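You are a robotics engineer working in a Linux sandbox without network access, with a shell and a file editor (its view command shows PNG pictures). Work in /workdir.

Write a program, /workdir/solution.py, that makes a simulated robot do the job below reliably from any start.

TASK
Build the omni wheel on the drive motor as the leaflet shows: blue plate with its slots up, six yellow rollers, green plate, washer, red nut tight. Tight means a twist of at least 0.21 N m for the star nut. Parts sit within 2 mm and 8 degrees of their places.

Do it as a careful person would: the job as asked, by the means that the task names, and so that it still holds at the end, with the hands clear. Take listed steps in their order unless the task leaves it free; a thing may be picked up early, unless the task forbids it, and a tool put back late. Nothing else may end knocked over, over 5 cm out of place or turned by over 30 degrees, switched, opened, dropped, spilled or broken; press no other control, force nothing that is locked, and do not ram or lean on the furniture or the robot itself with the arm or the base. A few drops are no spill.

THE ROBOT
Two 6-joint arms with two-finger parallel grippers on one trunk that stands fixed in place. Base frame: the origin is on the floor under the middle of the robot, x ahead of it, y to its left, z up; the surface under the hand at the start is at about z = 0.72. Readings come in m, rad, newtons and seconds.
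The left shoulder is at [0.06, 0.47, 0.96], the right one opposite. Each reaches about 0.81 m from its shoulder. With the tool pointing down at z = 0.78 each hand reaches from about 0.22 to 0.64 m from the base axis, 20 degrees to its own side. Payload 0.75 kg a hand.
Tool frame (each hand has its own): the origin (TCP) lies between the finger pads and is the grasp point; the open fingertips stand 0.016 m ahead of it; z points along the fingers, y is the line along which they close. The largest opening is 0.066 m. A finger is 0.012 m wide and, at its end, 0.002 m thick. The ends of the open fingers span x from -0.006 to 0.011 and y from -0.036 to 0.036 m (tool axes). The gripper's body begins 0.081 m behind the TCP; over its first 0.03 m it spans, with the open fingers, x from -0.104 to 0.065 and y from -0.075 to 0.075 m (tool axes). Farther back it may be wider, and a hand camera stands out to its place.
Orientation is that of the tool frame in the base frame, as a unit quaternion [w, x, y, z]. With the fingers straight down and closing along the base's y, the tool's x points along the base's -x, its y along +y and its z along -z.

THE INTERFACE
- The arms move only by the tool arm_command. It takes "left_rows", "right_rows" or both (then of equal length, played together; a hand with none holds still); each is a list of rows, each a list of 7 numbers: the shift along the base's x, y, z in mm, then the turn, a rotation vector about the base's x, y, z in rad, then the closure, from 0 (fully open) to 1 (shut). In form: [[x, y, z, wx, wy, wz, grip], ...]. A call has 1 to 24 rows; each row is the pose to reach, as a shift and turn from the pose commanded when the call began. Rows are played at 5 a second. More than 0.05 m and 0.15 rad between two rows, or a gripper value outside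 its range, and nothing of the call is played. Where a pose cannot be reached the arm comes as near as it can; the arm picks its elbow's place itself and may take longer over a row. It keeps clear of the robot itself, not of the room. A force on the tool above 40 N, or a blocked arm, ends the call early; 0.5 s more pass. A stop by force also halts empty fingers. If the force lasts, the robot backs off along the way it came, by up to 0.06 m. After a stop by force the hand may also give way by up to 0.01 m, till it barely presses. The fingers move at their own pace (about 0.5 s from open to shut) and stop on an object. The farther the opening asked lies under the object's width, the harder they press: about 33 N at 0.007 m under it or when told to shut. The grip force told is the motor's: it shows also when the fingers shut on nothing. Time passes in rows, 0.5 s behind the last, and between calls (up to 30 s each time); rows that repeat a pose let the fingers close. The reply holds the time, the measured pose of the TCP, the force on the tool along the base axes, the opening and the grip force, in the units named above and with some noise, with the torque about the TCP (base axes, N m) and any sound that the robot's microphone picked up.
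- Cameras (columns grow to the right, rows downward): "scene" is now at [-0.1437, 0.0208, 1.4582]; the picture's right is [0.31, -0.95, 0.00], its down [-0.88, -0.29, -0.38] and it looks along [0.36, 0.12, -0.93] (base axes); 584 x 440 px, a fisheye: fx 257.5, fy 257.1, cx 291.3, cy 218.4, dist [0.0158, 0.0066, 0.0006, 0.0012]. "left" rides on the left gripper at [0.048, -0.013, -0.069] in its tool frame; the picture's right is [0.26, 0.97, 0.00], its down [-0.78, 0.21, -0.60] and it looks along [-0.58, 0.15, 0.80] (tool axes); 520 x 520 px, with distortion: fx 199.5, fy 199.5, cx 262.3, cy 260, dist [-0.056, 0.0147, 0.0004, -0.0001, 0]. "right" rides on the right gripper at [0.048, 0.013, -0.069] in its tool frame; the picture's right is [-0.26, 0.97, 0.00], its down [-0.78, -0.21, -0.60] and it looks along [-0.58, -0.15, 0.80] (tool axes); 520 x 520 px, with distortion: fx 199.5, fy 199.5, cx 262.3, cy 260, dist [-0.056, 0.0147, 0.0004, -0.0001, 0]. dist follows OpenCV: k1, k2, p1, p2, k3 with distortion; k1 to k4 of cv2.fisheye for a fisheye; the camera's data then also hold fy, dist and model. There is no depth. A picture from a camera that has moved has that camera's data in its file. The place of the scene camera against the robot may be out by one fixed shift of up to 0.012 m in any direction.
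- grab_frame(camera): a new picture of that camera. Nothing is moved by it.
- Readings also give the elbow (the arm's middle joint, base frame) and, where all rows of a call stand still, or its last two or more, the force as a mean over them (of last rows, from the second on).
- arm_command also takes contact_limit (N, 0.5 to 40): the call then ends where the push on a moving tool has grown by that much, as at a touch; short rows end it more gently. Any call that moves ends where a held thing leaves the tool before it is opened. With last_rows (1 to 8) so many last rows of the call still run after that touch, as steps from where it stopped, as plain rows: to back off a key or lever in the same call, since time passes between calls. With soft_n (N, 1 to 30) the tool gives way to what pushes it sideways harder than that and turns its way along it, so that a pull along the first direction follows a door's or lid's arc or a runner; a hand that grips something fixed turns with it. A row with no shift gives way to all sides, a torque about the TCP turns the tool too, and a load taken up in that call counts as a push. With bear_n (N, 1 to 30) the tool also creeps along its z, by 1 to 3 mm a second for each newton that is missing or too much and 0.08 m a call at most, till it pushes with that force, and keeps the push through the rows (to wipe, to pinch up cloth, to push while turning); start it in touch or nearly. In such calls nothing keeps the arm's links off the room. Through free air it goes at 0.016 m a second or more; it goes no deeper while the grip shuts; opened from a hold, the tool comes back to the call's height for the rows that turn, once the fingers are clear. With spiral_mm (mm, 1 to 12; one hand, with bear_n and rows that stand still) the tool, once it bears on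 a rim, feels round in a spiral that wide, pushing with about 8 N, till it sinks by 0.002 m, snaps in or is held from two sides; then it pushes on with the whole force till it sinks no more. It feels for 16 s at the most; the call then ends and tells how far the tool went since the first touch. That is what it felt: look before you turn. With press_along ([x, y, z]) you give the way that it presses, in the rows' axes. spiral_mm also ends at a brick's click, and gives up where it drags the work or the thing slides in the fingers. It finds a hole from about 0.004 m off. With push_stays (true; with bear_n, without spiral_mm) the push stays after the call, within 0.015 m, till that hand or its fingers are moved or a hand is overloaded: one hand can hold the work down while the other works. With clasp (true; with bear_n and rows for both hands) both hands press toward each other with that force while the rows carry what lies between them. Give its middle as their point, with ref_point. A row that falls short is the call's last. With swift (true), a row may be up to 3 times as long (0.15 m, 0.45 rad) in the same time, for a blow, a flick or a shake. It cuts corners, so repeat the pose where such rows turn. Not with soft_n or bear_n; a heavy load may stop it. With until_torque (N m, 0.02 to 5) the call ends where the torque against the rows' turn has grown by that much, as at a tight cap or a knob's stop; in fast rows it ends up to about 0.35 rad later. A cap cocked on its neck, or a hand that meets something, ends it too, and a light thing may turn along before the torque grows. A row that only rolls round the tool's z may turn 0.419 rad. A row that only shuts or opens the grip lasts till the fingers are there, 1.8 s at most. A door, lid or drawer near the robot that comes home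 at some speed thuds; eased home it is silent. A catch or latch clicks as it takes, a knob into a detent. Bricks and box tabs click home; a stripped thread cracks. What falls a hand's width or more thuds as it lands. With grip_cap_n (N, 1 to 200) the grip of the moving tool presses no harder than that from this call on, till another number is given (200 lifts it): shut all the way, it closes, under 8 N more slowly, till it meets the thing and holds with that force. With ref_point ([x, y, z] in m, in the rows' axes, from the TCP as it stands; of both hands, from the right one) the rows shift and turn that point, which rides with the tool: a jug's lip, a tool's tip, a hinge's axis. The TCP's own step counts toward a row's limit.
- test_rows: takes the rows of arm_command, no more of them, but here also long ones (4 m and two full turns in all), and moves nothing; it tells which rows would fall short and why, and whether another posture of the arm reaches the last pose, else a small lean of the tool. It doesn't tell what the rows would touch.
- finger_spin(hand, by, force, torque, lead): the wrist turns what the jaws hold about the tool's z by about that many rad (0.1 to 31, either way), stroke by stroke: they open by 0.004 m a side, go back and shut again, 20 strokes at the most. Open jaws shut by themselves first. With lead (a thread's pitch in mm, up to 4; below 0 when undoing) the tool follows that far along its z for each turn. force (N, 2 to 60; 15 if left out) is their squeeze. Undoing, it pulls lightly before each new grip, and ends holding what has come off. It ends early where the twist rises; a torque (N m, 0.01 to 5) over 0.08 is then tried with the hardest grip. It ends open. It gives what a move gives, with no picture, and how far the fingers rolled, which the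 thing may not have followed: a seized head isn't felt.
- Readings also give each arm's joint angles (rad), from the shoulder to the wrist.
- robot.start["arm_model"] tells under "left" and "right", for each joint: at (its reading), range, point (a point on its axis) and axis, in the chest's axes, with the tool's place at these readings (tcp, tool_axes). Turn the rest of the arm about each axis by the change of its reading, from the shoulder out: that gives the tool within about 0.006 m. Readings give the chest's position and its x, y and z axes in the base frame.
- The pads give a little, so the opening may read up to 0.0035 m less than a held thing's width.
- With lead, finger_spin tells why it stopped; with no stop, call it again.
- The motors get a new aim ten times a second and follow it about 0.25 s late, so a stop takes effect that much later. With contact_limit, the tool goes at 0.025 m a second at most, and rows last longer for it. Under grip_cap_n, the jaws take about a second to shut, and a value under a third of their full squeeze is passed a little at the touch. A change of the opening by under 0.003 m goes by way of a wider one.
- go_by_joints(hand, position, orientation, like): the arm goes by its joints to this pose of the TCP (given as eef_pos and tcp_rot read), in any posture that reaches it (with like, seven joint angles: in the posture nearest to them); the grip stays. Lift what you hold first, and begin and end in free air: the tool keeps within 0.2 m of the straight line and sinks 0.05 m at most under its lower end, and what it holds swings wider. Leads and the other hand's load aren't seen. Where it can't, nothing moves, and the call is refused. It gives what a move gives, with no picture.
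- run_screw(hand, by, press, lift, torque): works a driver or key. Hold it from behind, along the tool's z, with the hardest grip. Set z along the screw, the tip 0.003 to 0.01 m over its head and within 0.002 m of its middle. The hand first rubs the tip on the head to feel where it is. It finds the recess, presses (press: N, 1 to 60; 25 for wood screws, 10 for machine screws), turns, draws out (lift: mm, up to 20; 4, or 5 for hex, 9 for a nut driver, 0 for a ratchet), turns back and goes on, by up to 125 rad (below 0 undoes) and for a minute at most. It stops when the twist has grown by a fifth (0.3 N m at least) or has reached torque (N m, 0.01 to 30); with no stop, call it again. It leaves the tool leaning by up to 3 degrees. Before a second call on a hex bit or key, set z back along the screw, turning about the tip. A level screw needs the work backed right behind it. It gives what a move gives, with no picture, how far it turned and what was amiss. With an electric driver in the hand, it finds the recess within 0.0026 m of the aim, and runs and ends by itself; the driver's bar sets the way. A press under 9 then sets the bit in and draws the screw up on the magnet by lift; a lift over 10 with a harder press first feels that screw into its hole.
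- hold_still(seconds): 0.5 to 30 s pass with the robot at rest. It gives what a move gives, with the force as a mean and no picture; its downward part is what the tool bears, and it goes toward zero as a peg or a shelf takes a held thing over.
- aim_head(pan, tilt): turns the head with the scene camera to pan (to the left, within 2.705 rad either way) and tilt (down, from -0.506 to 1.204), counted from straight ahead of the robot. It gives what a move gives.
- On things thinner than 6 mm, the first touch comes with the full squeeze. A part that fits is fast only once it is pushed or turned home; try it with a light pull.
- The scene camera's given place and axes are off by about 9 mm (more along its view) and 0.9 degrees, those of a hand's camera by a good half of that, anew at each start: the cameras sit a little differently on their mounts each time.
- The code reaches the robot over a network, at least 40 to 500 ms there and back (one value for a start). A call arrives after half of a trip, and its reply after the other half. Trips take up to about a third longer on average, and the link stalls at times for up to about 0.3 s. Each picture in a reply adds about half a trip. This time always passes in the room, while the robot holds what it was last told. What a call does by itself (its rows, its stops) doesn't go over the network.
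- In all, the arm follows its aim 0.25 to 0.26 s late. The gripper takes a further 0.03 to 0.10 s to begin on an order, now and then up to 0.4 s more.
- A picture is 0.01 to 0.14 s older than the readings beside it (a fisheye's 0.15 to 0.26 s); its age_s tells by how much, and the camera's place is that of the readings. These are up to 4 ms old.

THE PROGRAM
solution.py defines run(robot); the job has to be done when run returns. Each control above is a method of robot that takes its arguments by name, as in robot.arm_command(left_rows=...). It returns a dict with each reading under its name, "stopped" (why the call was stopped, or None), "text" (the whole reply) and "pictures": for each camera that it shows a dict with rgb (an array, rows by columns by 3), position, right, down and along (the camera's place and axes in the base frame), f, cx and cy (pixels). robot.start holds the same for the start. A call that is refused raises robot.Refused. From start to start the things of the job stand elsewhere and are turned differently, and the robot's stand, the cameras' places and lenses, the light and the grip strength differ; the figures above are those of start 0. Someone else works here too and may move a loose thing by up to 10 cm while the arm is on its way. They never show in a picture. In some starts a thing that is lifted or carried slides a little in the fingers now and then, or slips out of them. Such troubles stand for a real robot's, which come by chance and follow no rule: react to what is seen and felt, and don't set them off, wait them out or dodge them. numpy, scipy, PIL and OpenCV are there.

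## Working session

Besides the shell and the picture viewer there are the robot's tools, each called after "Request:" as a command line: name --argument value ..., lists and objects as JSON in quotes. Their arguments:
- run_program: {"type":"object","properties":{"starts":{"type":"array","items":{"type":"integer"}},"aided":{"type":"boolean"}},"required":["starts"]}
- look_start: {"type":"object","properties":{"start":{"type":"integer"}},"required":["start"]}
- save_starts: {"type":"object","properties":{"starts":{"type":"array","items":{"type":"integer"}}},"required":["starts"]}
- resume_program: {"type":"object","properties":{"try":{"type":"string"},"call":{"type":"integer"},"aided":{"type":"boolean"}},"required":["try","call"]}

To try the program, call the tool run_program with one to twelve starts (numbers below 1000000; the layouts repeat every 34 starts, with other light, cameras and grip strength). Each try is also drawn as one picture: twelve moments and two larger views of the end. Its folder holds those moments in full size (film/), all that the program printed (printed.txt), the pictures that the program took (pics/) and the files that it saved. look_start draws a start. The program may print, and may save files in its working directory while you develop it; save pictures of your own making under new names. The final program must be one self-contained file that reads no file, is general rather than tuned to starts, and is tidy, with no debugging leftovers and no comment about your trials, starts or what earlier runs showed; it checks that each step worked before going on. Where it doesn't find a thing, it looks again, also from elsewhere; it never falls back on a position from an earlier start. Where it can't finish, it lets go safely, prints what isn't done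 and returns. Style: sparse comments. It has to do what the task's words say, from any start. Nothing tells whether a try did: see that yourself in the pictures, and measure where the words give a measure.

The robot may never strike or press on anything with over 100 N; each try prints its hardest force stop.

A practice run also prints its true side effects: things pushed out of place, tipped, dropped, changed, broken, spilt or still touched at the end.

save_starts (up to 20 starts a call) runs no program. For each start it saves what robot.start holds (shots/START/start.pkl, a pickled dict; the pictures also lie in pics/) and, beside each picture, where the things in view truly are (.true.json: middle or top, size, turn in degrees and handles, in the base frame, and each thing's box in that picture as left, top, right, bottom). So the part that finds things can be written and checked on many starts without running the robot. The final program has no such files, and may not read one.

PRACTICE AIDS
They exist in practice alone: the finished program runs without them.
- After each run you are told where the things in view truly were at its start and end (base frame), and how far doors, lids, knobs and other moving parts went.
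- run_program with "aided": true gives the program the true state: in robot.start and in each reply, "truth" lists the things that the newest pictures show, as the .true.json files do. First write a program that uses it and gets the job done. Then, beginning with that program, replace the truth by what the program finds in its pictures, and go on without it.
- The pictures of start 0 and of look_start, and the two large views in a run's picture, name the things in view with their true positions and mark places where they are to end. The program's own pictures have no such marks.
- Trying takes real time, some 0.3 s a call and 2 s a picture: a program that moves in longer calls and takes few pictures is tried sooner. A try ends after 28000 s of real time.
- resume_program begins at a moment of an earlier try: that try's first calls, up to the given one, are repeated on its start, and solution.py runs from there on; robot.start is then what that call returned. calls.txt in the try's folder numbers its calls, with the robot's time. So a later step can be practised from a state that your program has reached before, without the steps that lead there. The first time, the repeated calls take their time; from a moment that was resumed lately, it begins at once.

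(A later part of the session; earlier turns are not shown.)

```bash
cd /workdir; cat src/k_job.py | sed -n 1,480p
```

```text
# ---------------------------------------------------------------- the job

HOVER = 38 * MM
RELAY = 25.0
# The twist that counts as tight, with some to spare for the noise of the readings.
FIRM = 0.33
WHEEL = Shape([lathe([(46, 77), (46, 98), (16, 107)], 12)], 1.0)
WHEEL_ROOM = Shape([lathe([(56, 66), (56, 112), (22, 145)], 12)], 1.0)
ORDER = (BLUE, ROLLER, GREEN, WASHER, NUT)


class Seat:
    """A place for a part: the pose T on a base thing, or in the base frame.

    Heights count in mm from there. The part touches nothing above the first of the stages, at the others
    the robot feels whether it still follows, and it may stop short by slack. The fingers stay above floor."""

    def __init__(self, kind, base, T, stages, slack=1.6, floor=-100, twins=None):
        self.kind, self.base, self.T, self.twins = kind, base, T, twins or kind.twins
        self.stages, self.slack, self.floor = np.array(stages) * MM, slack * MM, floor * MM
        self.hover = self.stages[0] + 29 * MM
        self.part, self.tries = None, 0

    def place(self):
        return self.base.T @ self.T if self.base else self.T

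    def tool(self, grip, up=0.0):
        """The tool's pose, grip being that in the part's frame."""
        place = self.place()
        T = place @ grip
        lowest = apply(T, TIP)[2] - TIP_HALF * abs(T[2, 0]) - 0.015 * abs(T[2, 1])
        return shifted(T, max(up, place[2, 3] + self.floor + 0.6 * MM - lowest) * UP)

    def holds(self, thing):
        d = min((gap(self.place() @ twin, thing.T) for twin in self.twins), key=lambda d: np.linalg.norm(d[3:]))
        L("sits", mmdeg(d), thing)
        wide, tilt = (3 * MM, 0.15) if self.kind is ROLLER else (2.2 * MM, 0.11)
        return (np.linalg.norm(d[:2]) < wide and d[2] < self.slack + 0.5 * MM
                and np.linalg.norm(d[3:5]) < tilt and abs(d[5]) < 0.3)


class Bench:
    """The table with all that is known to be on it, and the ways of getting about and looking."""

    def __init__(self, robot):
        self.robot = robot
        self.arms = [Arm(robot, name) for name in HANDS]
        self.gauge = Gauge(self.arms)
        self.motor = self.active = self.clear = self.head_view = None
        self.beside = pose(-BESIDE_LEAFLET)
        self.head_shift = np.zeros(3)
        self.margin = 0.025
        self.loose, self.seats, self.leads = [], [], defaultdict(list)
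        self.missing = False

    def room(self):
        return pose(np.r_[self.motor.T[:2, 3], TABLE], rz(heading(self.motor.T[:3, 0])))

    def leaflet(self):
        return self.room() @ self.beside

    def obstacles(self, *without):
        things = [(t.kind.shape, t.T) for t in self.gauge.things if not t.holder and t not in without]
        return [(WALL, self.room()), (DECK, pose()), (STAND, self.leaflet())] + things

    def hand(self, arm, margin=0.0):
        load = (arm.held.kind, arm.held.T) if arm.held else ()
        return Hand(arm.opening, margin + self.margin + 6 * MM * min(arm.knocks, 2), *load)

    @staticmethod
    def home(arm):
        return arm.chain.ik(pose((0.27, arm.chain.shoulder[1], 1.0), facing(0)))

    def travel(self, arm, q):
        if self.active is not arm:
            self.park()
        self.active = arm
        way, pace = Router(arm.true, arm.q, q, self.hand(arm), self.obstacles()).find()
        L("route", way and len(way), pace)
        if way is None:
            raise Trouble("there is no clear way")
        self.clear = None
        arm.follow([s for a, b in zip(way, way[1:]) for s in arm.divide(a, b, pace)], settle=2)
        self.clear = arm.tool()[2, 3]

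    def park(self):
        if self.active:
            self.travel(self.active, self.home(self.active))
        self.active = None

    def nearest(self, p):
        return min(self.arms, key=lambda arm: max(np.linalg.norm((p - arm.true.shoulder)[:2]), 0.55)
                   - 0.02 * (arm is self.active))

    def picture(self, arm):
        return self.gauge.take(arm, self.robot.grab_frame(camera=arm.name)["pictures"][arm.name])

    def look_at(self, arm, p, distance=0.11, swing=0.0):
        """A picture of the point p, taken about that far from the fingers."""
        toward = heading(p - arm.true.shoulder)
        for yaws, farther in (([swing], 0), ([swing / 2], 0), ([0, -0.5, 0.5], 0), ([0, -0.5, 0.5], 0.04), ([0], 0.1)):
            turns = [facing(toward + yaw, lean) for yaw in yaws for lean in np.arange(0, 1.01, 0.125)]
            poses = [pose(p - R[:, 2] * (distance + farther), R) for R in turns]
            _, i = easiest(arm, poses, self.hand(arm, 0.01), self.obstacles(), most_lean=1.05)
            if i is not None:
                self.travel(arm, arm.angles(poses[i]))
                return self.picture(arm)
        raise Trouble("a place is out of sight")

    def head_picture(self):
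        self.park()
        self.head_view = View(self.robot.grab_frame(camera="scene")["pictures"]["scene"])
        self.head_view.T = shifted(self.head_view.T, self.head_shift)
        return self.head_view

    def survey(self):
        """Finds the leaflet and the motor beside it, roughly."""
        for pan, tilt in ((0, 0.9), (0.25, 0.8), (-0.25, 1.0)):
            self.robot.aim_head(pan=pan, tilt=tilt)
            leaflet, score = find_leaflet(self.head_picture())
            if score > 0.3:
                break
        else:
            raise Hopeless("the leaflet and the motor are not in sight")
        self.correct_head((TABLE - leaflet[2, 3]) * UP)
        self.motor = Thing(MOTOR, pose(find_motor(self.head_view, shifted(leaflet, self.head_shift))))
        self.gauge.expect(self.motor, [16, 16, 2, 2, 2, 15])

    def correct_head(self, shift):
        self.head_shift = self.head_shift + shift
        self.head_view.T = shifted(self.head_view.T, shift)

    def note_leads(self, strength=0.45):
        """Notes where parts seem to lie in the head's last picture."""
        covers = [(STAND_ROOM, self.leaflet()), (WHEEL_ROOM, self.room())]
        for kind in (BLUE, ROLLER, GREEN, NUT):
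            self.leads[kind] = sightings(self.head_view, kind, self.room(), covers, strength)
        L("leads", {kind.name: len(p) for kind, p in self.leads.items()})

    def tune(self, arm):
        """Learns an arm's errors from looks at the motor and at its own fingers.

        Gives the pictures that show the motor, posed in the motor's frame, or none if that didn't work."""
        shots, views = [self.gauge.take(arm, self.robot.start["pictures"][arm.name])], []
        for distance, swing in ((0.15, 0.0), (0.11, 0.8), (0.11, -0.8), (0.2, 0.4), (0.2, -0.4), (0.13, 0.0)):
            guess = self.motor.T
            try:
                view = self.look_at(arm, guess[:3, 3] + 0.06 * UP, distance, swing)
            except Trouble:
                continue
            shots.append(view)
            if self.gauge.measure(view, self.motor, 0.66, askew=True):
                views.append((view, inv(self.motor.T) @ view.T))
                self.correct_head((self.motor.T - guess)[:3, 3] * [1, 1, 0])
            if len(views) > 2 and self.gauge.find_fingers(shots, 0.93):
                break
        else:
            if len(views) < 2 or not self.gauge.find_fingers(shots, 0.75):
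                return []
        for view, T in views:
            view.T = T
        return [view for view, _ in views]

    def retune(self):
        for arm in sorted(self.arms, key=lambda arm: arm is not self.active):
            self.gauge.distrust(arm)
            arm.jaws(arm.WIDE)
            self.tune(arm)

    def begin(self):
        for arm in self.arms:
            arm.pin(arm.q + [0, -0.15, 0.12, 0, 0.03, 0])
            arm.follow(arm.divide(arm.q, self.home(arm), 0.045), False)
        self.survey()
        views = {arm: self.tune(arm) for arm in self.arms}
        self.arms = [arm for arm in self.arms if views[arm]]
        if not self.arms:
            raise Hopeless("the motor can't be made out")
        self.beside = place_leaflet(sum(views.values(), []), self.beside)
        self.margin = 0.0
        self.note_leads()
        L("motor", self.motor, "leaflet", self.leaflet()[:2, 3], heading(self.leaflet()[:3, 0]) / DEG, len(self.arms))

    def drop(self, thing):
        self.gauge.forget(thing)
        self.loose = [t for t in self.loose if t is not thing]
        for seat in self.seats:
            if seat.part is thing:
                seat.part = None

    def lose(self, thing):
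        """Gives a thing up as missing; it will be looked for around where it was."""
        p = thing.place()[:3, 3]
        self.drop(thing)
        self.leads[thing.kind].insert(0, np.r_[p[:2], TABLE + 0.01])
        self.missing |= np.linalg.norm((p - self.motor.T[:3, 3])[:2]) < 0.07

    def lying(self, kind):
        return [t for t in self.loose if t.kind is kind]

    def knows(self, kind, p):
        return any(np.linalg.norm((t.T[:3, 3] - p)[:2]) < 0.02 for t in self.lying(kind))

    def overlaps(self, thing):
        others = [t for t in self.gauge.things if t is not thing and not t.holder]
        return any(np.linalg.norm((t.T - thing.T)[:3, 3]) < min(t.kind.radius, thing.kind.radius)
                   for t in others if t.kind is thing.kind or not self.aloft(t))

    @staticmethod
    def aloft(thing):
        return thing.T[2, 3] > TABLE + 0.05

    def spot(self, view, wanted, tumbled=False):
        """Takes in the loose parts that a hand's picture shows well; the wanted kind may lie tilted."""
        for thing in self.loose:
            if self.gauge.in_sight(view, thing) > 0.7 and not self.gauge.track(view, thing):
                self.drop(thing)
        for kind in (BLUE, GREEN, NUT, ROLLER, WASHER):
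            covers = [(view.fingers, view.arm.tool()), (STAND_ROOM, self.leaflet())] + self.obstacles()[3:]
            covers += [(WHEEL_ROOM, self.room())] * any(seat.part for seat in self.seats)
            if kind is not WASHER:
                points = sightings(view, kind, self.room(), covers)
            elif wanted in (BLUE, WASHER):
                points = washer_sightings(view, self.room(), covers)
            else:
                continue
            for p in points:
                if kind is ROLLER or not self.lying(kind):
                    self.identify(view, kind, p, tumbled and kind is wanted)

    def identify(self, view, kind, p, tumbled):
        sight = p - view.T[:3, 3]
        thing = Thing(kind, pose(p + (kind.rest - kind.height / 2) * UP))
        if np.linalg.norm(sight) > 0.33 or self.overlaps(thing):
            return
        lean = 150 if tumbled else 120 if kind is ROLLER else 30
        self.gauge.expect(thing, [3, 3, 3, lean, lean, 200], (0.025 if tumbled else 0.011) * sight / sight[2])
        share = 0.65 if kind.colour or self.aloft(thing) else 0.8
        found = (self.gauge.measure(view, thing, share, turns=kind.tumbles if tumbled else kind.turns)
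                 and self.gauge.in_sight(view, thing, 0) > 0.45 and not self.overlaps(thing))
        if found and kind is WASHER:
            found = is_washer(view, inv(view.T) @ thing.T, 0.4) and not is_wooden(view, thing.T)
        if found:
            self.gauge.level(thing)
            self.loose.append(thing)
            L("spotted", thing)
        else:
            self.gauge.forget(thing)

    def inspect(self, p, kind, distance=0.12, swing=0.0, tumbled=False):
        arm = self.nearest(p)
        arm.jaws(arm.WIDE)
        with suppress(Trouble):
            self.spot(self.look_at(arm, p, distance, swing), kind, tumbled)

    def look_at_wheel(self, swing):
        p = self.motor.T[:3, 3] + HUB_TOP * UP
        arm = self.nearest(p)
        arm.jaws(arm.WIDE)
        view = self.look_at(arm, p, 0.075, swing)
        self.gauge.measure(view, self.motor, 0.45)
        return view

    def scan(self, seats):
        """Looks for a missing part on these seats and elsewhere on the wheel."""
        kind = seats[0].kind
        places = [seat.place()[:3, 3] + (kind.height / 2 - kind.rest) * UP for seat in seats]
        for swing in (0.7, -0.7, 0):
            if any(map(self.aloft, self.lying(kind))):
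                break
            view = self.look_at_wheel(swing)
            for p, tumbled in product(places, (False, True)):
                self.identify(view, kind, p, tumbled)
            covers = [(view.fingers, view.arm.tool()), (SHAFT, self.motor.T)]
            covers += [(kind.shape, t.T) for t in self.gauge.things if t.kind is kind]
            for p in wheel_sightings(view, kind, self.room(), covers):
                self.identify(view, kind, p, True)
        self.missing = False

    def follow_leads(self, kind, wanted, swings=(0.0,)):
        leads = self.leads[kind]
        while leads and len(self.lying(kind)) < wanted:
            p = leads.pop(0)
            for swing in swings:
                if not self.knows(kind, p):
                    self.inspect(p, kind, 0.12, swing, swing != 0)

    def search(self, seats):
        """Looks for loose parts for these seats, ever more widely as long as none is known."""
        kind, wanted = seats[0].kind, len(seats)
        if self.missing:
            self.scan(seats)
        self.follow_leads(kind, wanted)
        for strength in (0.45, 0.15):
            if not self.lying(kind) and kind.colour:
                self.head_picture()
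                self.note_leads(strength)
                self.follow_leads(kind, wanted, (0.0, 0.7, -0.7))
        sweep = [(0.09, -0.05), (-0.08, -0.06), (-0.08, 0.06), (0.09, 0.05)]
        sweep += [(x, y) for y in (-0.17, -0.3) for x in (-0.1, 0.09)] + [(-0.11, y) for y in (0.17, 0.31, 0.45)]
        for tumbled in (False, True):
            if tumbled and not self.lying(kind):
                self.scan(seats)
            for p in sweep:
                if self.lying(kind):
                    return
                self.inspect(apply(self.room(), (*p, 0)), kind, 0.16, 0.5 * tumbled, tumbled)
        if not self.lying(kind):
            raise Hopeless(f"no {kind.name} is to be seen")


class Job(Bench):
    def __init__(self, robot):
        super().__init__(robot)
        self.setbacks, self.blocked, self.trim, self.pinches = [], [], defaultdict(float), {}
        self.plan = None
        self.fails = 0
        self.tight = False

    # ------------------------------------------------------------ planning

    def taking(self, arm, thing, grip, wheel=False):
        """The strain of a grip on a thing, and the best pose of the tool for it in the thing's frame."""
        obstacles = self.obstacles(thing) + [(WHEEL, self.room())] * wheel
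        if grip is PINCH:
            room, T, self.pinches[arm, thing] = pinch(arm, thing.T, obstacles, HOVER, self.pinches.get((arm, thing)))
            L("pinch", arm.name, round(room / MM, 1), self.pinches[arm, thing])
            return (14 - room / MM, inv(thing.T) @ T) if room > -3 * MM else (np.inf, None)
        ways = [twin @ grip.T for twin in thing.kind.twins]
        strain, i = easiest(arm, [thing.T @ T for T in ways], Hand(grip.opening), obstacles, HOVER, 52 * DEG, True)
        return strain + grip.skew, None if i is None else ways[i]

    def best_take(self, thing, wheel=False):
        """The least strain with which a thing can be taken, and the arm and the grip for it."""
        def ways(grips):
            return [(self.taking(arm, thing, grip, wheel)[0] + self.dislike(arm, grip, thing.T[:3, 3]), arm, grip)
                    for arm in self.arms for grip in grips]

        found = ways(thing.kind.grips)
        if thing.kind is ROLLER and not wheel and min(way[0] for way in found) > 14:
            self.pinches = {key: start for key, start in self.pinches.items() if key[1] is not thing}
            found += ways([PINCH])
        return min(found, key=lambda way: way[0])

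    def placing(self, arm, seat, grip, held):
        """The same for setting down a part on which the tool has the pose held; gives the part's turn.

        A roller may go in a little tilted, which lengthens the reach."""
        hand, obstacles, best = Hand(grip.width + 5 * MM), self.obstacles(seat.base), (np.inf, None)
        for tilt in (0, 4, -4, 8, -8) if seat.base and seat.kind is ROLLER else (0,):
            if best[0] > abs(tilt) + 2:
                twins = [pose(R=ry(tilt * DEG)) @ twin for twin in seat.twins]
                strain, i = easiest(arm, [seat.tool(twin @ held) for twin in twins], hand, obstacles, seat.hover)
                if strain + abs(tilt) < best[0]:
                    best = (strain + abs(tilt), twins[i])
        return best

    def has_room(self, arm, T, opening, touched):
        """Whether the hand can come down to the pose T, touching no more than one thing."""
        return easiest(arm, [T], Hand(opening), self.obstacles(touched), HOVER, 60 * DEG)[0] < np.inf

    def dislike(self, arm, grip, p):
        """Extra strain for what has gone wrong at that place before."""
        return sum(1.5 + 3 * (g is grip) for a, g, at in self.setbacks if a is arm and np.linalg.norm(at - p) < 0.015)

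    def choose(self, things, seats):
        """The arm, thing, grip and seat to go on with."""
        kind = things[0].kind
        best = np.full((len(things), len(seats)), 1e3)
        ways = {}
        for arm in self.arms:
            for grip in kind.grips:
                take = [self.taking(arm, t, grip)[0] + self.dislike(arm, grip, t.T[:3, 3]) for t in things]
                if min(take) == np.inf:
                    continue
                put = [self.placing(arm, seat, grip, grip.T)[0] if grip.final else np.inf for seat in seats]
                strain = np.add.outer(take, np.minimum(put, RELAY)) + 0.3 * (arm is not self.active)
                ways.update({(i, j): (arm, things[i], grip, seats[j]) for i, j in np.argwhere(strain < best)})
                best = np.minimum(best, strain)
        pairs = [pair for pair in zip(*linear_sum_assignment(best)) if pair in ways]
        L("choose", best.round(1).tolist())
        if not pairs:
            for thing in things:
                strain, arm, grip = self.best_take(thing)
                if strain < np.inf:
                    return arm, thing, grip, seats[0]
            for thing in things:
                self.lose(thing)
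            raise Trouble(f"the {kind.name} is out of reach")

        def urgency(pair):
            arm, thing, _, seat = ways[pair]
            far = np.linalg.norm(seat.place()[:3, 3] - arm.true.shoulder)
            return self.aloft(thing), best[pair] < RELAY, arm is self.active, far

        return ways[max(pairs, key=urgency)]

    def free_spots(self, kind, arms):
        """Bare places on the table with room for a part, those handiest for the arms first."""
        X, free = bare_table(self.head_view, self.room())
        for p, radius in [(t.T[:3, 3], t.kind.radius) for t in self.gauge.things if not t.holder] + self.blocked:
            free = np.minimum(free, np.linalg.norm((X - p)[:, :2], axis=1) - radius)
        free = np.minimum(free, STAND.depth(apply(inv(self.leaflet()), X))) - kind.radius
        cost = sum(np.maximum(np.linalg.norm((X - arm.true.shoulder)[:, :2], axis=1), 0.53) for arm in arms)
        cost = np.where((free > 0.004) & on_table(self.room(), X, 0.045), cost - 4 * np.minimum(free, 0.025), np.inf)
        while cost.min() < np.inf:
            p = X[cost.argmin()]
            cost[np.linalg.norm(X - p, axis=1) < 0.03] = np.inf
            yield p

    def stopover(self, arm, seats):
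        """A place on the table for the part in the hand, from which it can be taken to one of the seats."""
        kind = arm.held.kind
        onward = [(min([np.inf] + [self.placing(other, seat, grip, grip.T)[0] for seat in seats]), other, grip)
                  for other in self.arms for grip in kind.grips if grip.final]
        onward = sorted((way for way in onward if way[0] < np.inf), key=lambda way: way[0])
        best = (np.inf, None, None)
        # A part that has swung round in the fingers may have to be set down on its edge.
        for turns in (kind.turns[::2], kind.tumbles):
            for n, p in enumerate(islice(self.free_spots(kind, [arm] + [way[1] for way in onward[:1]]), 60)):
                for R in rot(turns):
                    tilt = np.hypot(*R[:2, 2])
                    up = kind.rest + kind.radius * tilt
                    seat = Seat(kind, None, pose(p + up * UP, R), (9, 3, -1.5), 6, -up / MM)
                    put, twin = self.placing(arm, seat, arm.grip, inv(arm.held.T))
                    put += 6 * tilt
                    total = put + (RELAY if onward else 0)
                    for strain, other, grip in onward:
                        if put + strain + 1 < min(total, best[0]):
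                            lying = Thing(kind, pose(p + kind.rest * UP, rz(heading(R[:, 0]))))
                            total = min(total, put + strain + self.taking(other, lying, grip, not self.seats)[0])
                    best = min(best, (total, seat, twin), key=lambda b: b[0])
                if best[0] < 5 + 0.6 * n:
                    break
            if best[1]:
                L("stopover", best[0], n, best[1].T[:3, 3])
                return best[1:]
        raise Hopeless(f"there is no place to set the {kind.name} down")

    # ------------------------------------------------------------ handling

    def close_in(self, arm, thing, grip, choice):
        """Brings the open fingers around a thing; choice() gives the tool's pose in its frame."""
        arm.jaws(grip.opening)
        for looks in range(5):
            way = choice()
            if way is None:
                raise Trouble(f"the {thing.kind.name} can't be gripped that way")
            above = shifted(thing.T @ way, HOVER * UP)
            if np.abs(gap(arm.tool(), above) / np.repeat([0.005, 0.2], 3)).max() > 1 or arm.adrift:
                self.travel(arm, arm.angles(above))
                self.gauge.loosen(thing, [1.5, 1.5, 2.5, 20, 20, 30])
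            elif looks:
                break
            self.look_for(arm, thing)
        chosen = thing.T

        def aim(up):
            T = thing.T if grip.final else pose(thing.T[:3, 3], chosen[:3, :3])
            return shifted(T @ way, (up + self.trim[arm, thing.kind, grip.final]) * UP)

        # A finger that came down on a roller's end would tip it up.
        if grip is BY_ENDS and self.has_room(arm, aim(2 * MM), 34 * MM, thing):
            arm.jaws(34 * MM)
        within = 3.5 if grip is PINCH else 1 if grip.final else 1.6
        arm.land(lambda: aim(2 * MM), TIP, grip.depth / MM + 2, lambda: self.look_for(arm, thing), within * MM)
        arm.jaws(grip.opening)
        # The washer is so low that the fingers had better touch what it lies on than pass over it.
        arm.slide(apply(aim(-2.5 * MM * (thing.kind is WASHER)), TIP), TIP, 0.1, False)

    def squeeze(self, arm, kind, grip):
        arm.jaws(0)
        L("closed", arm.opening, arm.squeeze)
        if not -5 * MM < arm.opening - grip.width < 2 * MM:
            # Too wide a grip has met something lower down, too narrow a one has passed over the part.
            case = arm, kind, grip.final
            self.trim[case] = np.clip(self.trim[case] + np.sign(arm.opening - grip.width) * MM, -1.5 * MM, 2 * MM)
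            arm.jaws(max(grip.opening, arm.opening + 10 * MM))
            raise Trouble(f"the grip on the {kind.name} failed")
```

```bash
cd /workdir; cat src/k_job.py | sed -n 481,900p; cat src/z_run.py
```

```text
    def fetch(self, arm, thing, grip):
        self.setbacks.append((arm, grip, thing.T[:3, 3]))
        self.close_in(arm, thing, grip, lambda: self.taking(arm, thing, grip)[1])
        self.squeeze(arm, thing.kind, grip)
        self.setbacks.pop()
        self.drop(thing)
        thing.T = inv(arm.tool()) @ thing.T
        thing.T[1, 3] = 0
        thing.holder, arm.held, arm.grip = arm, thing, grip
        self.gauge.expect(thing, [1, 0.4, 1, 30, 60, 30])
        arm.glide(shifted(arm.tool(), HOVER * UP), free=False)
        self.look_down(arm)

    def look_for(self, arm, thing):
        if not self.gauge.track(self.picture(arm), thing):
            self.lose(thing)
            raise Trouble(f"the {thing.kind.name} is no longer where it was")
        self.gauge.level(thing)
        L("seen", thing)

    def look_down(self, arm, seat=None):
        """Measures the part in the hand and what it is to go on."""
        view = self.picture(arm)
        if not self.gauge.track(view, arm.held) and (seat is None or seat.base):
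            raise Trouble(f"the {arm.held.kind.name} can't be made out in the hand")
        L("held", mmdeg(min((gap(pose(), arm.held.T @ w @ arm.grip.T) for w in arm.held.kind.twins), key=lambda d: np.linalg.norm(d[3:]))), arm.held)
        if seat and seat.base:
            self.gauge.measure(view, self.motor, 0.45)
            self.review_base(view, seat)

    def lower(self, arm, seat, twin):
        """Takes the part in the hand down to its seat."""
        thing, planned = arm.held, arm.held.T
        # The pictures tell least along the line of sight, so further tries vary the aim that way.
        sight = unit((seat.tool(twin @ inv(thing.T)) @ self.gauge.lens[arm.name])[:3, 2] * [1, 1, 0])
        vary = (0, 1.2, -1.2, 0, 2.2, -2.2)[seat.tries % 6] * MM * sight

        def aim(up):
            return shifted(seat.tool(twin @ inv(thing.T), up), vary)

        def height():
            return thing.place()[2, 3] - apply(aim(0), thing.T[:3, 3])[2]

        def astray():
            return seat.base and np.linalg.norm((thing.place()[:3, 3] - apply(aim(0), thing.T[:3, 3]))[:2]) > 5 * MM

        def look():
            self.look_down(arm, seat)
            turned = np.linalg.norm(gap(planned, thing.T)[3:]) > 0.15
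            if turned and not self.has_room(arm, aim(0), arm.opening, seat.base):
                raise Trouble(f"the {thing.kind.name} has turned in the fingers")

        self.travel(arm, arm.angles(aim(seat.hover)))
        look()
        seat.tries += 1
        arm.land(lambda: aim(seat.stages[0]), thing.T[:3, 3], 8, look, (0.65 if seat.base else 2) * MM)
        for up in seat.stages[1:]:
            enough = max(up + 2.5 * MM, seat.slack) if up > seat.stages[-1] else seat.slack
            for push in range(3):
                arm.slide(apply(aim(up), thing.T[:3, 3]), thing.T[:3, 3], 0.2, False)
                if seat.base and not astray() and height() > (enough if push else max(enough, up + 3.5 * MM)):
                    L("wiggle", height() / MM)
                    arm.wiggle()
                    L("wiggled", height() / MM)
                if height() < enough or astray() or (push and height() > up + 3.5 * MM):
                    break
            if height() > enough or astray():
                L("down", height() / MM)
                arm.relax()
                raise Trouble(f"the {thing.kind.name} doesn't go down")
        L("down", height() / MM)

    def let_go(self, arm, seat):
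        """Releases the part in the hand and rises; says whether it is then seen about there."""
        thing = arm.held
        arm.jaws(arm.grip.width + 5 * MM)
        thing.T, thing.holder, arm.held = thing.place(), None, None
        if seat.base:
            thing.T = pose(np.r_[thing.T[:2, 3], seat.place()[2, 3]], rz(heading(thing.T[:3, 0])))
        self.gauge.tie(thing, seat.base or self.motor, [1, 1, 2, 30, 30, 40])
        self.loose.append(thing)
        arm.glide(shifted(arm.tool(), seat.hover * UP), free=False)
        arm.jaws(arm.WIDE)
        view = self.picture(arm)
        self.review_base(view, seat)
        return self.gauge.track(view, thing)

    def review_base(self, view, seat):
        """Measures the blue plate anew, which has some play on the shaft."""
        if seat.base and seat.kind is ROLLER:
            self.gauge.track(view, seat.base)
        elif seat.base and seat.kind is GREEN:
            self.gauge.loosen(seat.base, [0.3, 0.3, 0.1, 5, 5, 20])
            self.gauge.measure(view, seat.base, 0.5)

    def set_aside(self, arm, seats):
        thing = arm.held
        seat, twin = self.stopover(arm, seats)
        self.blocked.append((seat.T[:3, 3], 0.0))
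        self.lower(arm, seat, twin)
        self.blocked.pop()
        if not self.let_go(arm, seat):
            self.lose(thing)

    def enter(self, thing, seats):
        """Counts a part as built if it sits on one of the seats."""
        for seat in seats:
            if seat.part is None and np.linalg.norm((seat.place() - thing.T)[:3, 3]) < 0.012 and seat.holds(thing):
                seat.part = thing
                self.loose.remove(thing)
                return True
        return False

    def put(self, arm, seat, twin):
        thing = arm.held
        self.lower(arm, seat, twin)
        seen = self.let_go(arm, seat)
        for swing in (0.8, -0.8):
            if seen and self.enter(thing, [seat]):
                return
            self.gauge.loosen(thing, [1, 1, 2, 40, 40, 40])
            view = self.look_at_wheel(swing)
            self.review_base(view, seat)
            seen |= self.gauge.track(view, thing)
            # A roller among others may show too little of its outline, but it was felt to go in.
            seen |= thing.kind is ROLLER and swing < 0 and bool(self.gauge.shows(view, thing))
        if not seen:
            self.lose(thing)
        if not (seen and self.enter(thing, [seat])):
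            raise Trouble(f"the {thing.kind.name} doesn't sit right")

    def check_rollers(self, closely):
        """Makes sure that all rollers still lie in their slots, or that each lies right."""
        doubts = {seat: 0 for seat in self.seats if seat.kind is ROLLER}
        for swing in (0.7, -0.7, 0):
            if doubts:
                view = self.look_at_wheel(swing)
                self.review_base(view, next(iter(doubts)))
            for seat in list(doubts):
                right = self.gauge.shows(view, seat.part)
                if right and closely:
                    right = seat.holds(seat.part) if self.gauge.track(view, seat.part) else None
                L("roller", self.seats.index(seat), right)
                if right:
                    del doubts[seat]
                elif right is not None:
                    doubts[seat] += 1
        amiss = [seat for seat, count in doubts.items() if count > 1]
        for seat in amiss:
            self.lose(seat.part)
        if amiss:
            raise Trouble("a roller has left its slots")

    def step(self, seats):
        """Takes one part a step nearer to one of these empty seats."""
        arm, kind = self.active, seats[0].kind
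        if not (arm and arm.held):
            if kind is GREEN and not any(map(self.aloft, self.lying(kind))):
                self.check_rollers(seats[0].tries > 2)
            if kind is BLUE and seats[0].tries > 2 and not any(map(self.aloft, self.lying(kind))):
                self.retune()
            self.search(seats)
            if any(self.enter(thing, seats) for thing in self.lying(kind)):
                return
            arm, thing, grip, self.plan = self.choose(self.lying(kind), seats)
            L("plan", arm.name, thing, (list(kind.grips) + [PINCH]).index(grip), seats.index(self.plan))
            self.fetch(arm, thing, grip)
            L("checkpoint", self)
        if arm.grip.final and self.fails % 4 < 3:
            for seat in sorted(seats, key=lambda s: s is not self.plan):
                _, twin = self.placing(arm, seat, arm.grip, inv(arm.held.T))
                if twin is not None:
                    return self.put(arm, seat, twin)
        self.set_aside(arm, seats)
        raise Trouble(f"the {kind.name} has to be gripped anew")

    def look_behind(self):
        """Finds the parts that lie close around the motor or behind it."""
        spots = [apply(self.room(), (0.085, y, 0)) for y in (-0.04, 0.04)]
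        for p in sorted(spots, key=lambda p: self.nearest(p) is not self.active):
            self.inspect(p, BLUE, 0.14)

    def in_shadow(self, p):
        """Whether the wheel may be in the way of a hand that reaches for that point."""
        x, y, _ = apply(inv(self.room()), p)
        return x > -0.07 and abs(y) < 0.09 + 0.6 * max(x, 0)

    def clear_way(self):
        """Sets aside one of the parts that would be hard to get at beside the wheel; says whether there was one."""
        arm = self.active
        if not (arm and arm.held):
            for kind in ORDER[1:]:
                leads = self.leads[kind]
                self.leads[kind] = [p for p in leads if not self.in_shadow(p)]
                for p in filter(self.in_shadow, leads):
                    if not self.knows(kind, p):
                        self.inspect(p, kind)
            hard = []
            for thing in self.loose:
                if thing.kind is not BLUE and self.in_shadow(thing.T[:3, 3]):
                    later, now = self.best_take(thing, True), self.best_take(thing)
                    L("shadow", thing, round(now[0], 1), round(later[0], 1))
                    if now[0] + 4 < later[0]:
                        hard.append((*now, thing))
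            if not hard:
                return False
            _, arm, grip, thing = min(hard, key=lambda way: way[0])
            L("plan", arm.name, thing, (list(thing.kind.grips) + [PINCH]).index(grip), "aside")
            self.fetch(arm, thing, grip)
        plate = Thing(BLUE, self.seats_for(BLUE)[0].place())
        self.set_aside(arm, self.seats_for(arm.held.kind, plate))
        return True

    def recover(self):
        """Gets the hand clear after a step that went wrong."""
        arm = self.active
        if arm is None:
            return
        arm.rest()
        if arm.held and arm.opening < arm.grip.width - 5 * MM:
            self.lose(arm.held)
            arm.held = None
        if not arm.held and arm.closure == 1:
            arm.jaws(arm.opening + 13 * MM)
        if self.clear and self.clear - arm.tool()[2, 3] > 8 * MM:
            arm.glide(pose(np.r_[arm.tool()[:2, 3], self.clear], arm.tool()[:3, :3]), free=False)

    def persist(self, action):
        """Repeats an action till it goes through."""
        for self.fails in range(14):
            try:
                if self.fails:
                    self.recover()
                L("checkpoint", self)
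                return action()
            except (Trouble, self.robot.Refused) as trouble:
                L("trouble", trouble)
                reason = trouble
        raise Hopeless(reason)

    def seats_for(self, kind, plate=None):
        if kind is BLUE:
            return [Seat(kind, self.motor, pose(BLUE_TOP * UP, rz(SIXTH / 2)), (25.7, 18, 9, -0.5), 2)]
        if kind is ROLLER:
            pocket = pose((POCKET, 0, -AXLE_DEPTH), rz(np.pi / 2))
            return [Seat(kind, plate, twin @ pocket, (12.5, 6, -0.3), floor=AXLE_DEPTH / MM) for twin in BLUE.twins]
        if kind is GREEN:
            return [Seat(kind, plate, pose(0.4 * MM * UP), (17.1, 10, 4, -0.7))]
        if kind is WASHER:
            return [Seat(kind, self.motor, pose(HUB_TOP * UP), (20.2, 12, 3), 7, floor=0)]
        return [Seat(kind, self.motor, pose(NUT_START * UP), (8, 1, -1.5), 2.5, twins=WASHER.twins)]

    def advance(self):
        """Does the next step of the leaflet."""
        for kind in ORDER:
            if all(seat.kind is not kind for seat in self.seats):
                self.seats += self.seats_for(kind, self.seats and self.seats[0].part)
            empty = [seat for seat in self.seats if seat.kind is kind and seat.part is None]
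            if empty:
                return self.step(empty)
        self.tighten()

    # ------------------------------------------------------------ tightening

    def sweep(self, nut):
        """The arm and the grip for turning the nut, the yaw at which a stroke ends, and its greatest length."""
        best = (np.inf, None)
        for arm in self.arms:
            yaws = heading(nut.T[:3, 3] - arm.true.shoulder) + np.arange(-9, 10) * 12 * DEG
            for grip in (grip for grip in NUT.grips if grip.final):
                strain = [easiest(arm, [pose(nut.T[:3, 3], rz(yaw)) @ grip.T], Hand(grip.opening),
                                  self.obstacles(nut), HOVER)[0] for yaw in yaws]
                for steps, extra in ((6, 3.0), (11, 0.0)):
                    worst = np.array([max(strain[i:i + steps + 1]) for i in range(len(yaws) - steps)])
                    total = worst.min() + extra + self.dislike(arm, grip, nut.T[:3, 3])
                    if total < best[0]:
                        best = (total, (arm, grip, yaws[worst.argmin()], steps * 12 * DEG))
        if best[1] is None:
            raise Hopeless("there is no room to turn the nut")
        L("strokes", best[0], best[1][0].name, NUT.grips.index(best[1][1]), best[1][2] / DEG, best[1][3] / DEG)
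        return best[1]

    def about_nut(self, T, angle, sink=0.0):
        axis = pose(self.seats[-1].part.T[:3, 3])
        return axis @ pose(-sink * UP, rz(angle)) @ inv(axis) @ T

    def arc(self, arm, T, angle, pace, sink=0.0):
        """Joint angles that turn the tool about the nut's axis, from the pose T on."""
        shares = np.linspace(0, 1, 2 + int(abs(angle) / pace))[1:]
        return [arm.angles(self.about_nut(T, angle * s, sink * s)) for s in shares]

    @staticmethod
    def twist(arm):
        return arm.reply[arm.name + "_ft_torque"][2]

    def firm_up(self, arm, angle, idle):
        """Turns on in small steps, feeling after each; says whether the twist has risen enough above the idle one."""
        if arm.adrift:
            arm.pin(arm.q)
        start, opening = arm.tool(), arm.opening
        aims, _ = arm.lead(self.arc(arm, start, -angle, 3 * DEG))
        done, count = 0, 3
        while done < len(aims):
            some = aims[done:done + count]
            arm.send(some + some[-1:] * 3)
            L("firm", round(gap(start, arm.tool())[5] / DEG, 1), self.twist(arm), arm.opening, arm.reply[arm.name + "_wrist_force"])
            rise = self.twist(arm) - idle
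            if rise > FIRM or abs(arm.opening - opening) > 1.2 * MM:
                # A wider grip means that the fingers begin to ride up the lobes.
                return rise > 0.8 * FIRM
            done, count = done + count, 3 if done and rise < 0.15 else 1
        return False

    def tighten(self):
        nut, cover = self.seats[-1].part, self.seats[-3].part
        arm, grip, end, room = self.sweep(nut)

        def length():
            return room - (end + room - heading(nut.T[:3, 0])) % SIXTH

        def start():
            return pose(nut.T[:3, 3], rz(end + length())) @ grip.T

        def height():
            return nut.T[2, 3] - cover.T[2, 3] - GREEN.height - WASHER.height

        self.setbacks.append((arm, grip, nut.T[:3, 3]))
        self.close_in(arm, nut, grip, lambda: inv(nut.T) @ start())
        heights, twists, met, askew = [], [0.12], False, 0
        while len(heights) < 90:
            heights.append(height())
            stalled = len(heights) > 5 and heights[-6] - height() < 0.6 * MM
            self.squeeze(arm, NUT, grip)
            before, wanted, firm = arm.tool(), length(), False
            if met or min(heights) < (1.5 if stalled else 0.9) * MM:
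                met, firm = False, self.firm_up(arm, wanted, np.median(twists))
            else:
                sink = (4 if stalled else 1) * MM
                try:
                    arm.follow(self.arc(arm, before, -wanted, 0.11, sink), False, until_torque=0.3)
                    twists.append(self.twist(arm))
                    met = twists[-1] > np.median(twists) + 0.15
                    firm = twists[-1] > np.median(twists) + 1.7 * FIRM
                except Interrupted:
                    met = True
            turned = gap(before, arm.tool())[5]
            L("stroke", len(heights), round(wanted / DEG), round(turned / DEG, 1), "height", round(height() / MM, 2), arm.opening,
              arm.reply[arm.name + "_ft_torque"], arm.reply[arm.name + "_wrist_force"], met, firm)
            if arm.opening < grip.width - 5 * MM:
                raise Trouble("the fingers have slipped off the nut")
            if firm and height() > 2 * MM:
                # Stiff so high up, the nut has gone on askew.
                askew += 1
                if askew > 3:
                    raise Hopeless("the nut binds before it is down")
                arm.follow(self.arc(arm, arm.tool(), room - wanted - turned, 0.11), False)
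                turned, firm = gap(before, arm.tool())[5], False
            arm.jaws(grip.opening)
            nut.T = nudged(nut.T, np.array([0, 0, turned * PITCH / (2 * np.pi), 0, 0, turned]))
            if firm:
                self.tight = True
                return
            self.wind_back(arm, start())
            view = self.picture(arm)
            self.gauge.measure(view, cover, 0.45)
            self.gauge.loosen(nut, [0.1, 0.1, 0.2, 3, 3, 60])
            if not self.gauge.measure(view, nut, 0.45):
                raise Trouble("the nut can't be made out")
            L("miss", mmdeg(gap(arm.tool(), start())), nut)
            if abs(gap(arm.tool(), start())[5]) > 0.08:
                self.wind_back(arm, start())
            for _ in range(2):
                if np.linalg.norm(apply(start(), TIP) - apply(arm.tool(), TIP)) > 1.2 * MM:
                    arm.slide(apply(start(), TIP), TIP, 0.1, False)
            if len(heights) % 6 == 5:
                L("checkpoint", self)
        raise Hopeless("the nut doesn't come tight")

    def wind_back(self, arm, T):
        """Swings the open fingers round the nut to the pose T."""
        angle = gap(arm.tool(), T)[5]
        arm.follow(self.arc(arm, self.about_nut(T, -angle), angle, 0.13), False)

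    # ------------------------------------------------------------ the whole

    def assemble(self):
        for _ in range(8):
            if self.seats or not self.persist(self.clear_way):
                break
        for _ in range(30):
            if not self.tight:
                self.persist(self.advance)

    def build(self):
        self.begin()
        self.look_behind()
        self.assemble()

    def withdraw(self):
        """Sets down what is held and takes the hands clear."""
        self.recover()
        if self.active and self.active.held:
            self.set_aside(self.active, [])
        self.park()

    def undone(self):
        built = [seat.kind for seat in self.seats if seat.part]
        lacking = [kind for kind in ORDER if built.count(kind) < (6 if kind is ROLLER else 1)]
        return ", ".join([kind.name + "s" * (kind is ROLLER) for kind in lacking] + ["tightening"])
def run(robot):
    job = Job(robot)
    try:
        job.build()
    except Exception as reason:
        print(f"Giving up: {reason}.")
    try:
        job.persist(job.withdraw)
    except Exception as reason:
        print(f"The hands are not clear: {reason}.")
    print("The wheel is built and its nut is tight." if job.tight else f"Not done: {job.undone()}.")
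```

```bash
cd /workdir; cat dev/sub.py; cat dev/plan.py; cat dev/final.py
```

```text
def sub(f,a,b):
    f=f if '/' in f else __import__('glob').glob(f'/workdir/src/{f}_*.py')[0]
    s=open(f).read(); assert s.count(a)==1,(f,s.count(a),a); open(f,'w').write(s.replace(a,b))
def cut(f,a,b,new):
    """replace from a up to (not including) b; b=None: to the end"""
    f=f if '/' in f else __import__('glob').glob(f'/workdir/src/{f}_*.py')[0]
    s=open(f).read(); i=s.index(a); j=s.index(b,i) if b else len(s); open(f,'w').write(s[:i]+new+s[j:])
"""planner dry run on the true layouts: python3 dev/plan.py 0 1 2 ..."""
exec(open('/workdir/dev/lib.py').read())
import traceback
def layout(s):
    T={}
    for f in glob.glob(f'/workdir/shots/{s}/pics/*.true.json'):
        for k,v in truth(json.load(open(f))).items():
            for t in v:
                if all(np.linalg.norm(np.subtract(t['centre'],u['centre']))>0.005 for u in T.get(k,[])): T.setdefault(k,[]).append(t)
    h=T['roller holder'][0]['centre']; l=T.get('wheel leaflet',[dict(centre=[h[0]+.186,h[1]+.105],yaw=-90)])[0]
    m=np.round((np.array(l['centre'][:2])-[0.087,0.288]-[0,0.015])/0.05)*0.05+[0,0.015]
    return T,pose([*m,TABLE]),pose([*l['centre'][:2],TABLE],rz((l['yaw']+90)*DEG))
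NAMES={'slotted plate':(BLUE,4),'wheel roller':(ROLLER,0),'cover plate':(GREEN,-8),'thick washer':(WASHER,-2.5),'star nut':(NUT,-12)}
class FakeArm(Arm):
    def follow(s,path,free=True,settle=0,**o): s.q=s.sent=path[-1]
    def slide(s,goal,point,lax=0,free=True): s.q=s.angles(shifted(s.tool(),goal-apply(s.tool(),point)))
    def jaws(s,w,**o): s.opening=w or s.want
    def rest(s): pass
class FakeJob(Job):
    def __init__(s,n):
        seed,n=divmod(n,100)
        class R: Refused=ZeroDivisionError
        R.start=pickle.load(open(f'/workdir/shots/{n}/start.pkl','rb')); Job.__init__(s,R)
        for a in s.arms: a.__class__=FakeArm; a.q=s.home(a)
        s.T,M,le=layout(n); s.motor=Thing(MOTOR,M); s.beside=inv(s.room())@le; s.gauge.expect(s.motor,[1]*6)
        s.gauge.track=s.gauge.measure=lambda *a,**k:True; s.look_behind=None; s.gauge.in_sight=lambda *a:1; s.gauge.level=lambda *a:1
        for arm in s.arms:
            for d,sw in ((0.15,0.0),(0.11,0.8),(0.11,-0.8)): s.look_at(arm,M[:3,3]+0.06*UP,d,sw)
        s.margin=0; rng=np.random.default_rng(seed); off=rng.normal(size=3)*[.004,.004,.001]*(seed>0)
        for a in s.arms: a.true.offset=rng.normal(size=6)*Gauge.ERRORS[:6]*(seed>0); a.true.shoulder=a.true.shoulder+off
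        for nm,(kind,dz) in NAMES.items():
            for t in s.T.get(nm,[]):
                th=Thing(kind,pose(t['centre']+dz*MM*UP,rz((t['yaw']+rng.normal()*2*(seed>0))*DEG))); s.gauge.expect(th,[1]*6); s.loose.append(th)
        s.first=[(t.T[:3,3],t.kind.radius) for t in s.loose]
        s.head_picture=lambda:None
        while len(s.lying(ROLLER))<6:
            th=Thing(ROLLER,pose(next(s.free_spots(ROLLER,s.arms[:1]))+0.0105*UP,rz(1.0))); s.gauge.expect(th,[1]*6); s.loose.append(th)
    def picture(s,arm): return None
    def check_rollers(s,c): pass
    def tighten(s): s.sweep(s.seats[-1].part); s.tight=True
    def search(s,seats):
        kind=seats[0].kind
        if not s.lying(kind): raise Hopeless('lost')
    def squeeze(s,arm,kind,grip): arm.opening=grip.width
def bare_table(view,room):
    step=4*MM; x,y=np.meshgrid(np.arange(*TABLE_X,step),np.arange(*TABLE_Y,step)); X=apply(room,np.dstack([x,y,0*x])); bare=np.ones(x.shape,bool)
    for nm in ('roller holder','plate holder'):
        t=job.T[nm][0]; P=apply(inv(pose(t['centre'],rz(t['yaw']*DEG))),X); bare&=(np.abs(P[...,:2])>np.array(t['size'][:2])/2+0.004).any(-1)
    for p,r in job.first: bare&=np.linalg.norm((X-p)[...,:2],axis=-1)>r
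    return X.reshape(-1,3),step*ndimage.distance_transform_edt(np.pad(bare,1))[1:-1,1:-1].ravel()
def mmdeg(d): return 0
OUT=[]
def L(*a):
    if a[0]=='plan': OUT.append(f"{a[2].kind.name[0]}{a[1][0].upper()}{a[3]}"+'*'*(a[4]=='aside'))
    if a[0]=='shadow' and a[3]>6: OUT.append(f"<{a[1].kind.name[0]} {a[2]:.0f}/{a[3]:.0f}>")
    if a[0]=='pinch': OUT.append(f'p{a[1][0]}{a[2]}')
    if a[0]=='strokes': OUT.append('S%.1f %s %d %.0f %.0f'%a[1:])
    if a[0]=='stopover': OUT.append(f"[{a[1]:.0f},{a[2]}]")
    if a[0]=='choose' and np.min(a[1])>999: OUT.append(str([((t.T[:3,3]-job.motor.T[:3,3])*1e3).round().tolist()+[round(heading(t.T[:3,0])/DEG)] for t in job.loose if (t.T-job.motor.T)[0,3]>0]))
    if a[0]=='trouble' and 'anew' not in str(a[1]) and '!'+str(a[1]) not in OUT[-2:]: OUT.append('!'+str(a[1]))
if __name__=='__main__' and sys.argv[0].endswith('plan.py'):
  for n in map(int,sys.argv[1:]):
    OUT.clear(); t0=time.time(); job=FakeJob.__new__(FakeJob)
    try:
        job.__init__(n)
        job.assemble()
    except Hopeless as e: OUT.append('HOPELESS '+str(e))
    except Exception as e: OUT.append(traceback.format_exc()[-500:])
    print(n,job.motor.T[:2,3],' '.join(OUT),round(time.time()-t0),flush=True)
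import ast,glob,re,sys,builtins
src=''.join(open(f).read() for f in sorted(glob.glob('/workdir/src/*.py')))
lines=src.split('\n'); drop=set()
isL=lambda n:isinstance(n,ast.Expr) and isinstance(n.value,ast.Call) and getattr(n.value.func,'id','')=='L'
for n in ast.walk(ast.parse(src)):
    if isL(n) or (isinstance(n,ast.If) and not n.orelse and all(map(isL,n.body))): drop|=set(range(n.lineno-1,n.end_lineno))
out='\n'.join(l.rstrip() for i,l in enumerate(lines) if i not in drop)
out=re.sub(r'\n+(?=(# -{20}|def run\())','\n\n\n',out).rstrip()+'\n'
out=re.sub(r'\n{4,}','\n\n\n',out)
tree=ast.parse(out)
words=re.findall(r'[A-Za-z_]\w*',out)
import collections; C=collections.Counter(words)
defs={n.name for n in ast.walk(tree) if isinstance(n,(ast.FunctionDef,ast.ClassDef))}|{n.id for n in ast.walk(tree) if isinstance(n,ast.Name) and isinstance(n.ctx,ast.Store)}|{n.attr for n in ast.walk(tree) if isinstance(n,ast.Attribute) and isinstance(n.ctx,ast.Store)}|{a.arg for n in ast.walk(tree) if isinstance(n,ast.arguments) for a in n.args+n.kwonlyargs+[x for x in (n.vararg,n.kwarg) if x]}|{a.asname or a.name for n in ast.walk(tree) if isinstance(n,(ast.Import,ast.ImportFrom)) for a in n.names}|{n.name for n in ast.walk(tree) if isinstance(n,ast.ExceptHandler) and n.name}
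print('once:',[d for d in defs if C[d]==1])
print('undefined:',{n.id for n in ast.walk(tree) if isinstance(n,ast.Name)}-defs-set(dir(builtins)))
for f in ast.walk(tree):
    if isinstance(f,ast.FunctionDef):
        st={n.id for n in ast.walk(f) if isinstance(n,ast.Name) and isinstance(n.ctx,ast.Store)}|{a.arg for a in f.args.args}; ld={n.id for n in ast.walk(f) if isinstance(n,ast.Name) and isinstance(n.ctx,ast.Load)}
        if st-ld-{'_','self'}: print('unused in',f.name,st-ld-{'_','self'})
print('long:',[i+1 for i,l in enumerate(out.split('\n')) if len(l)>120],'lines',out.count('\n'))
open(sys.argv[1] if len(sys.argv)>1 else '/workdir/solution.py','w').write(out)
```

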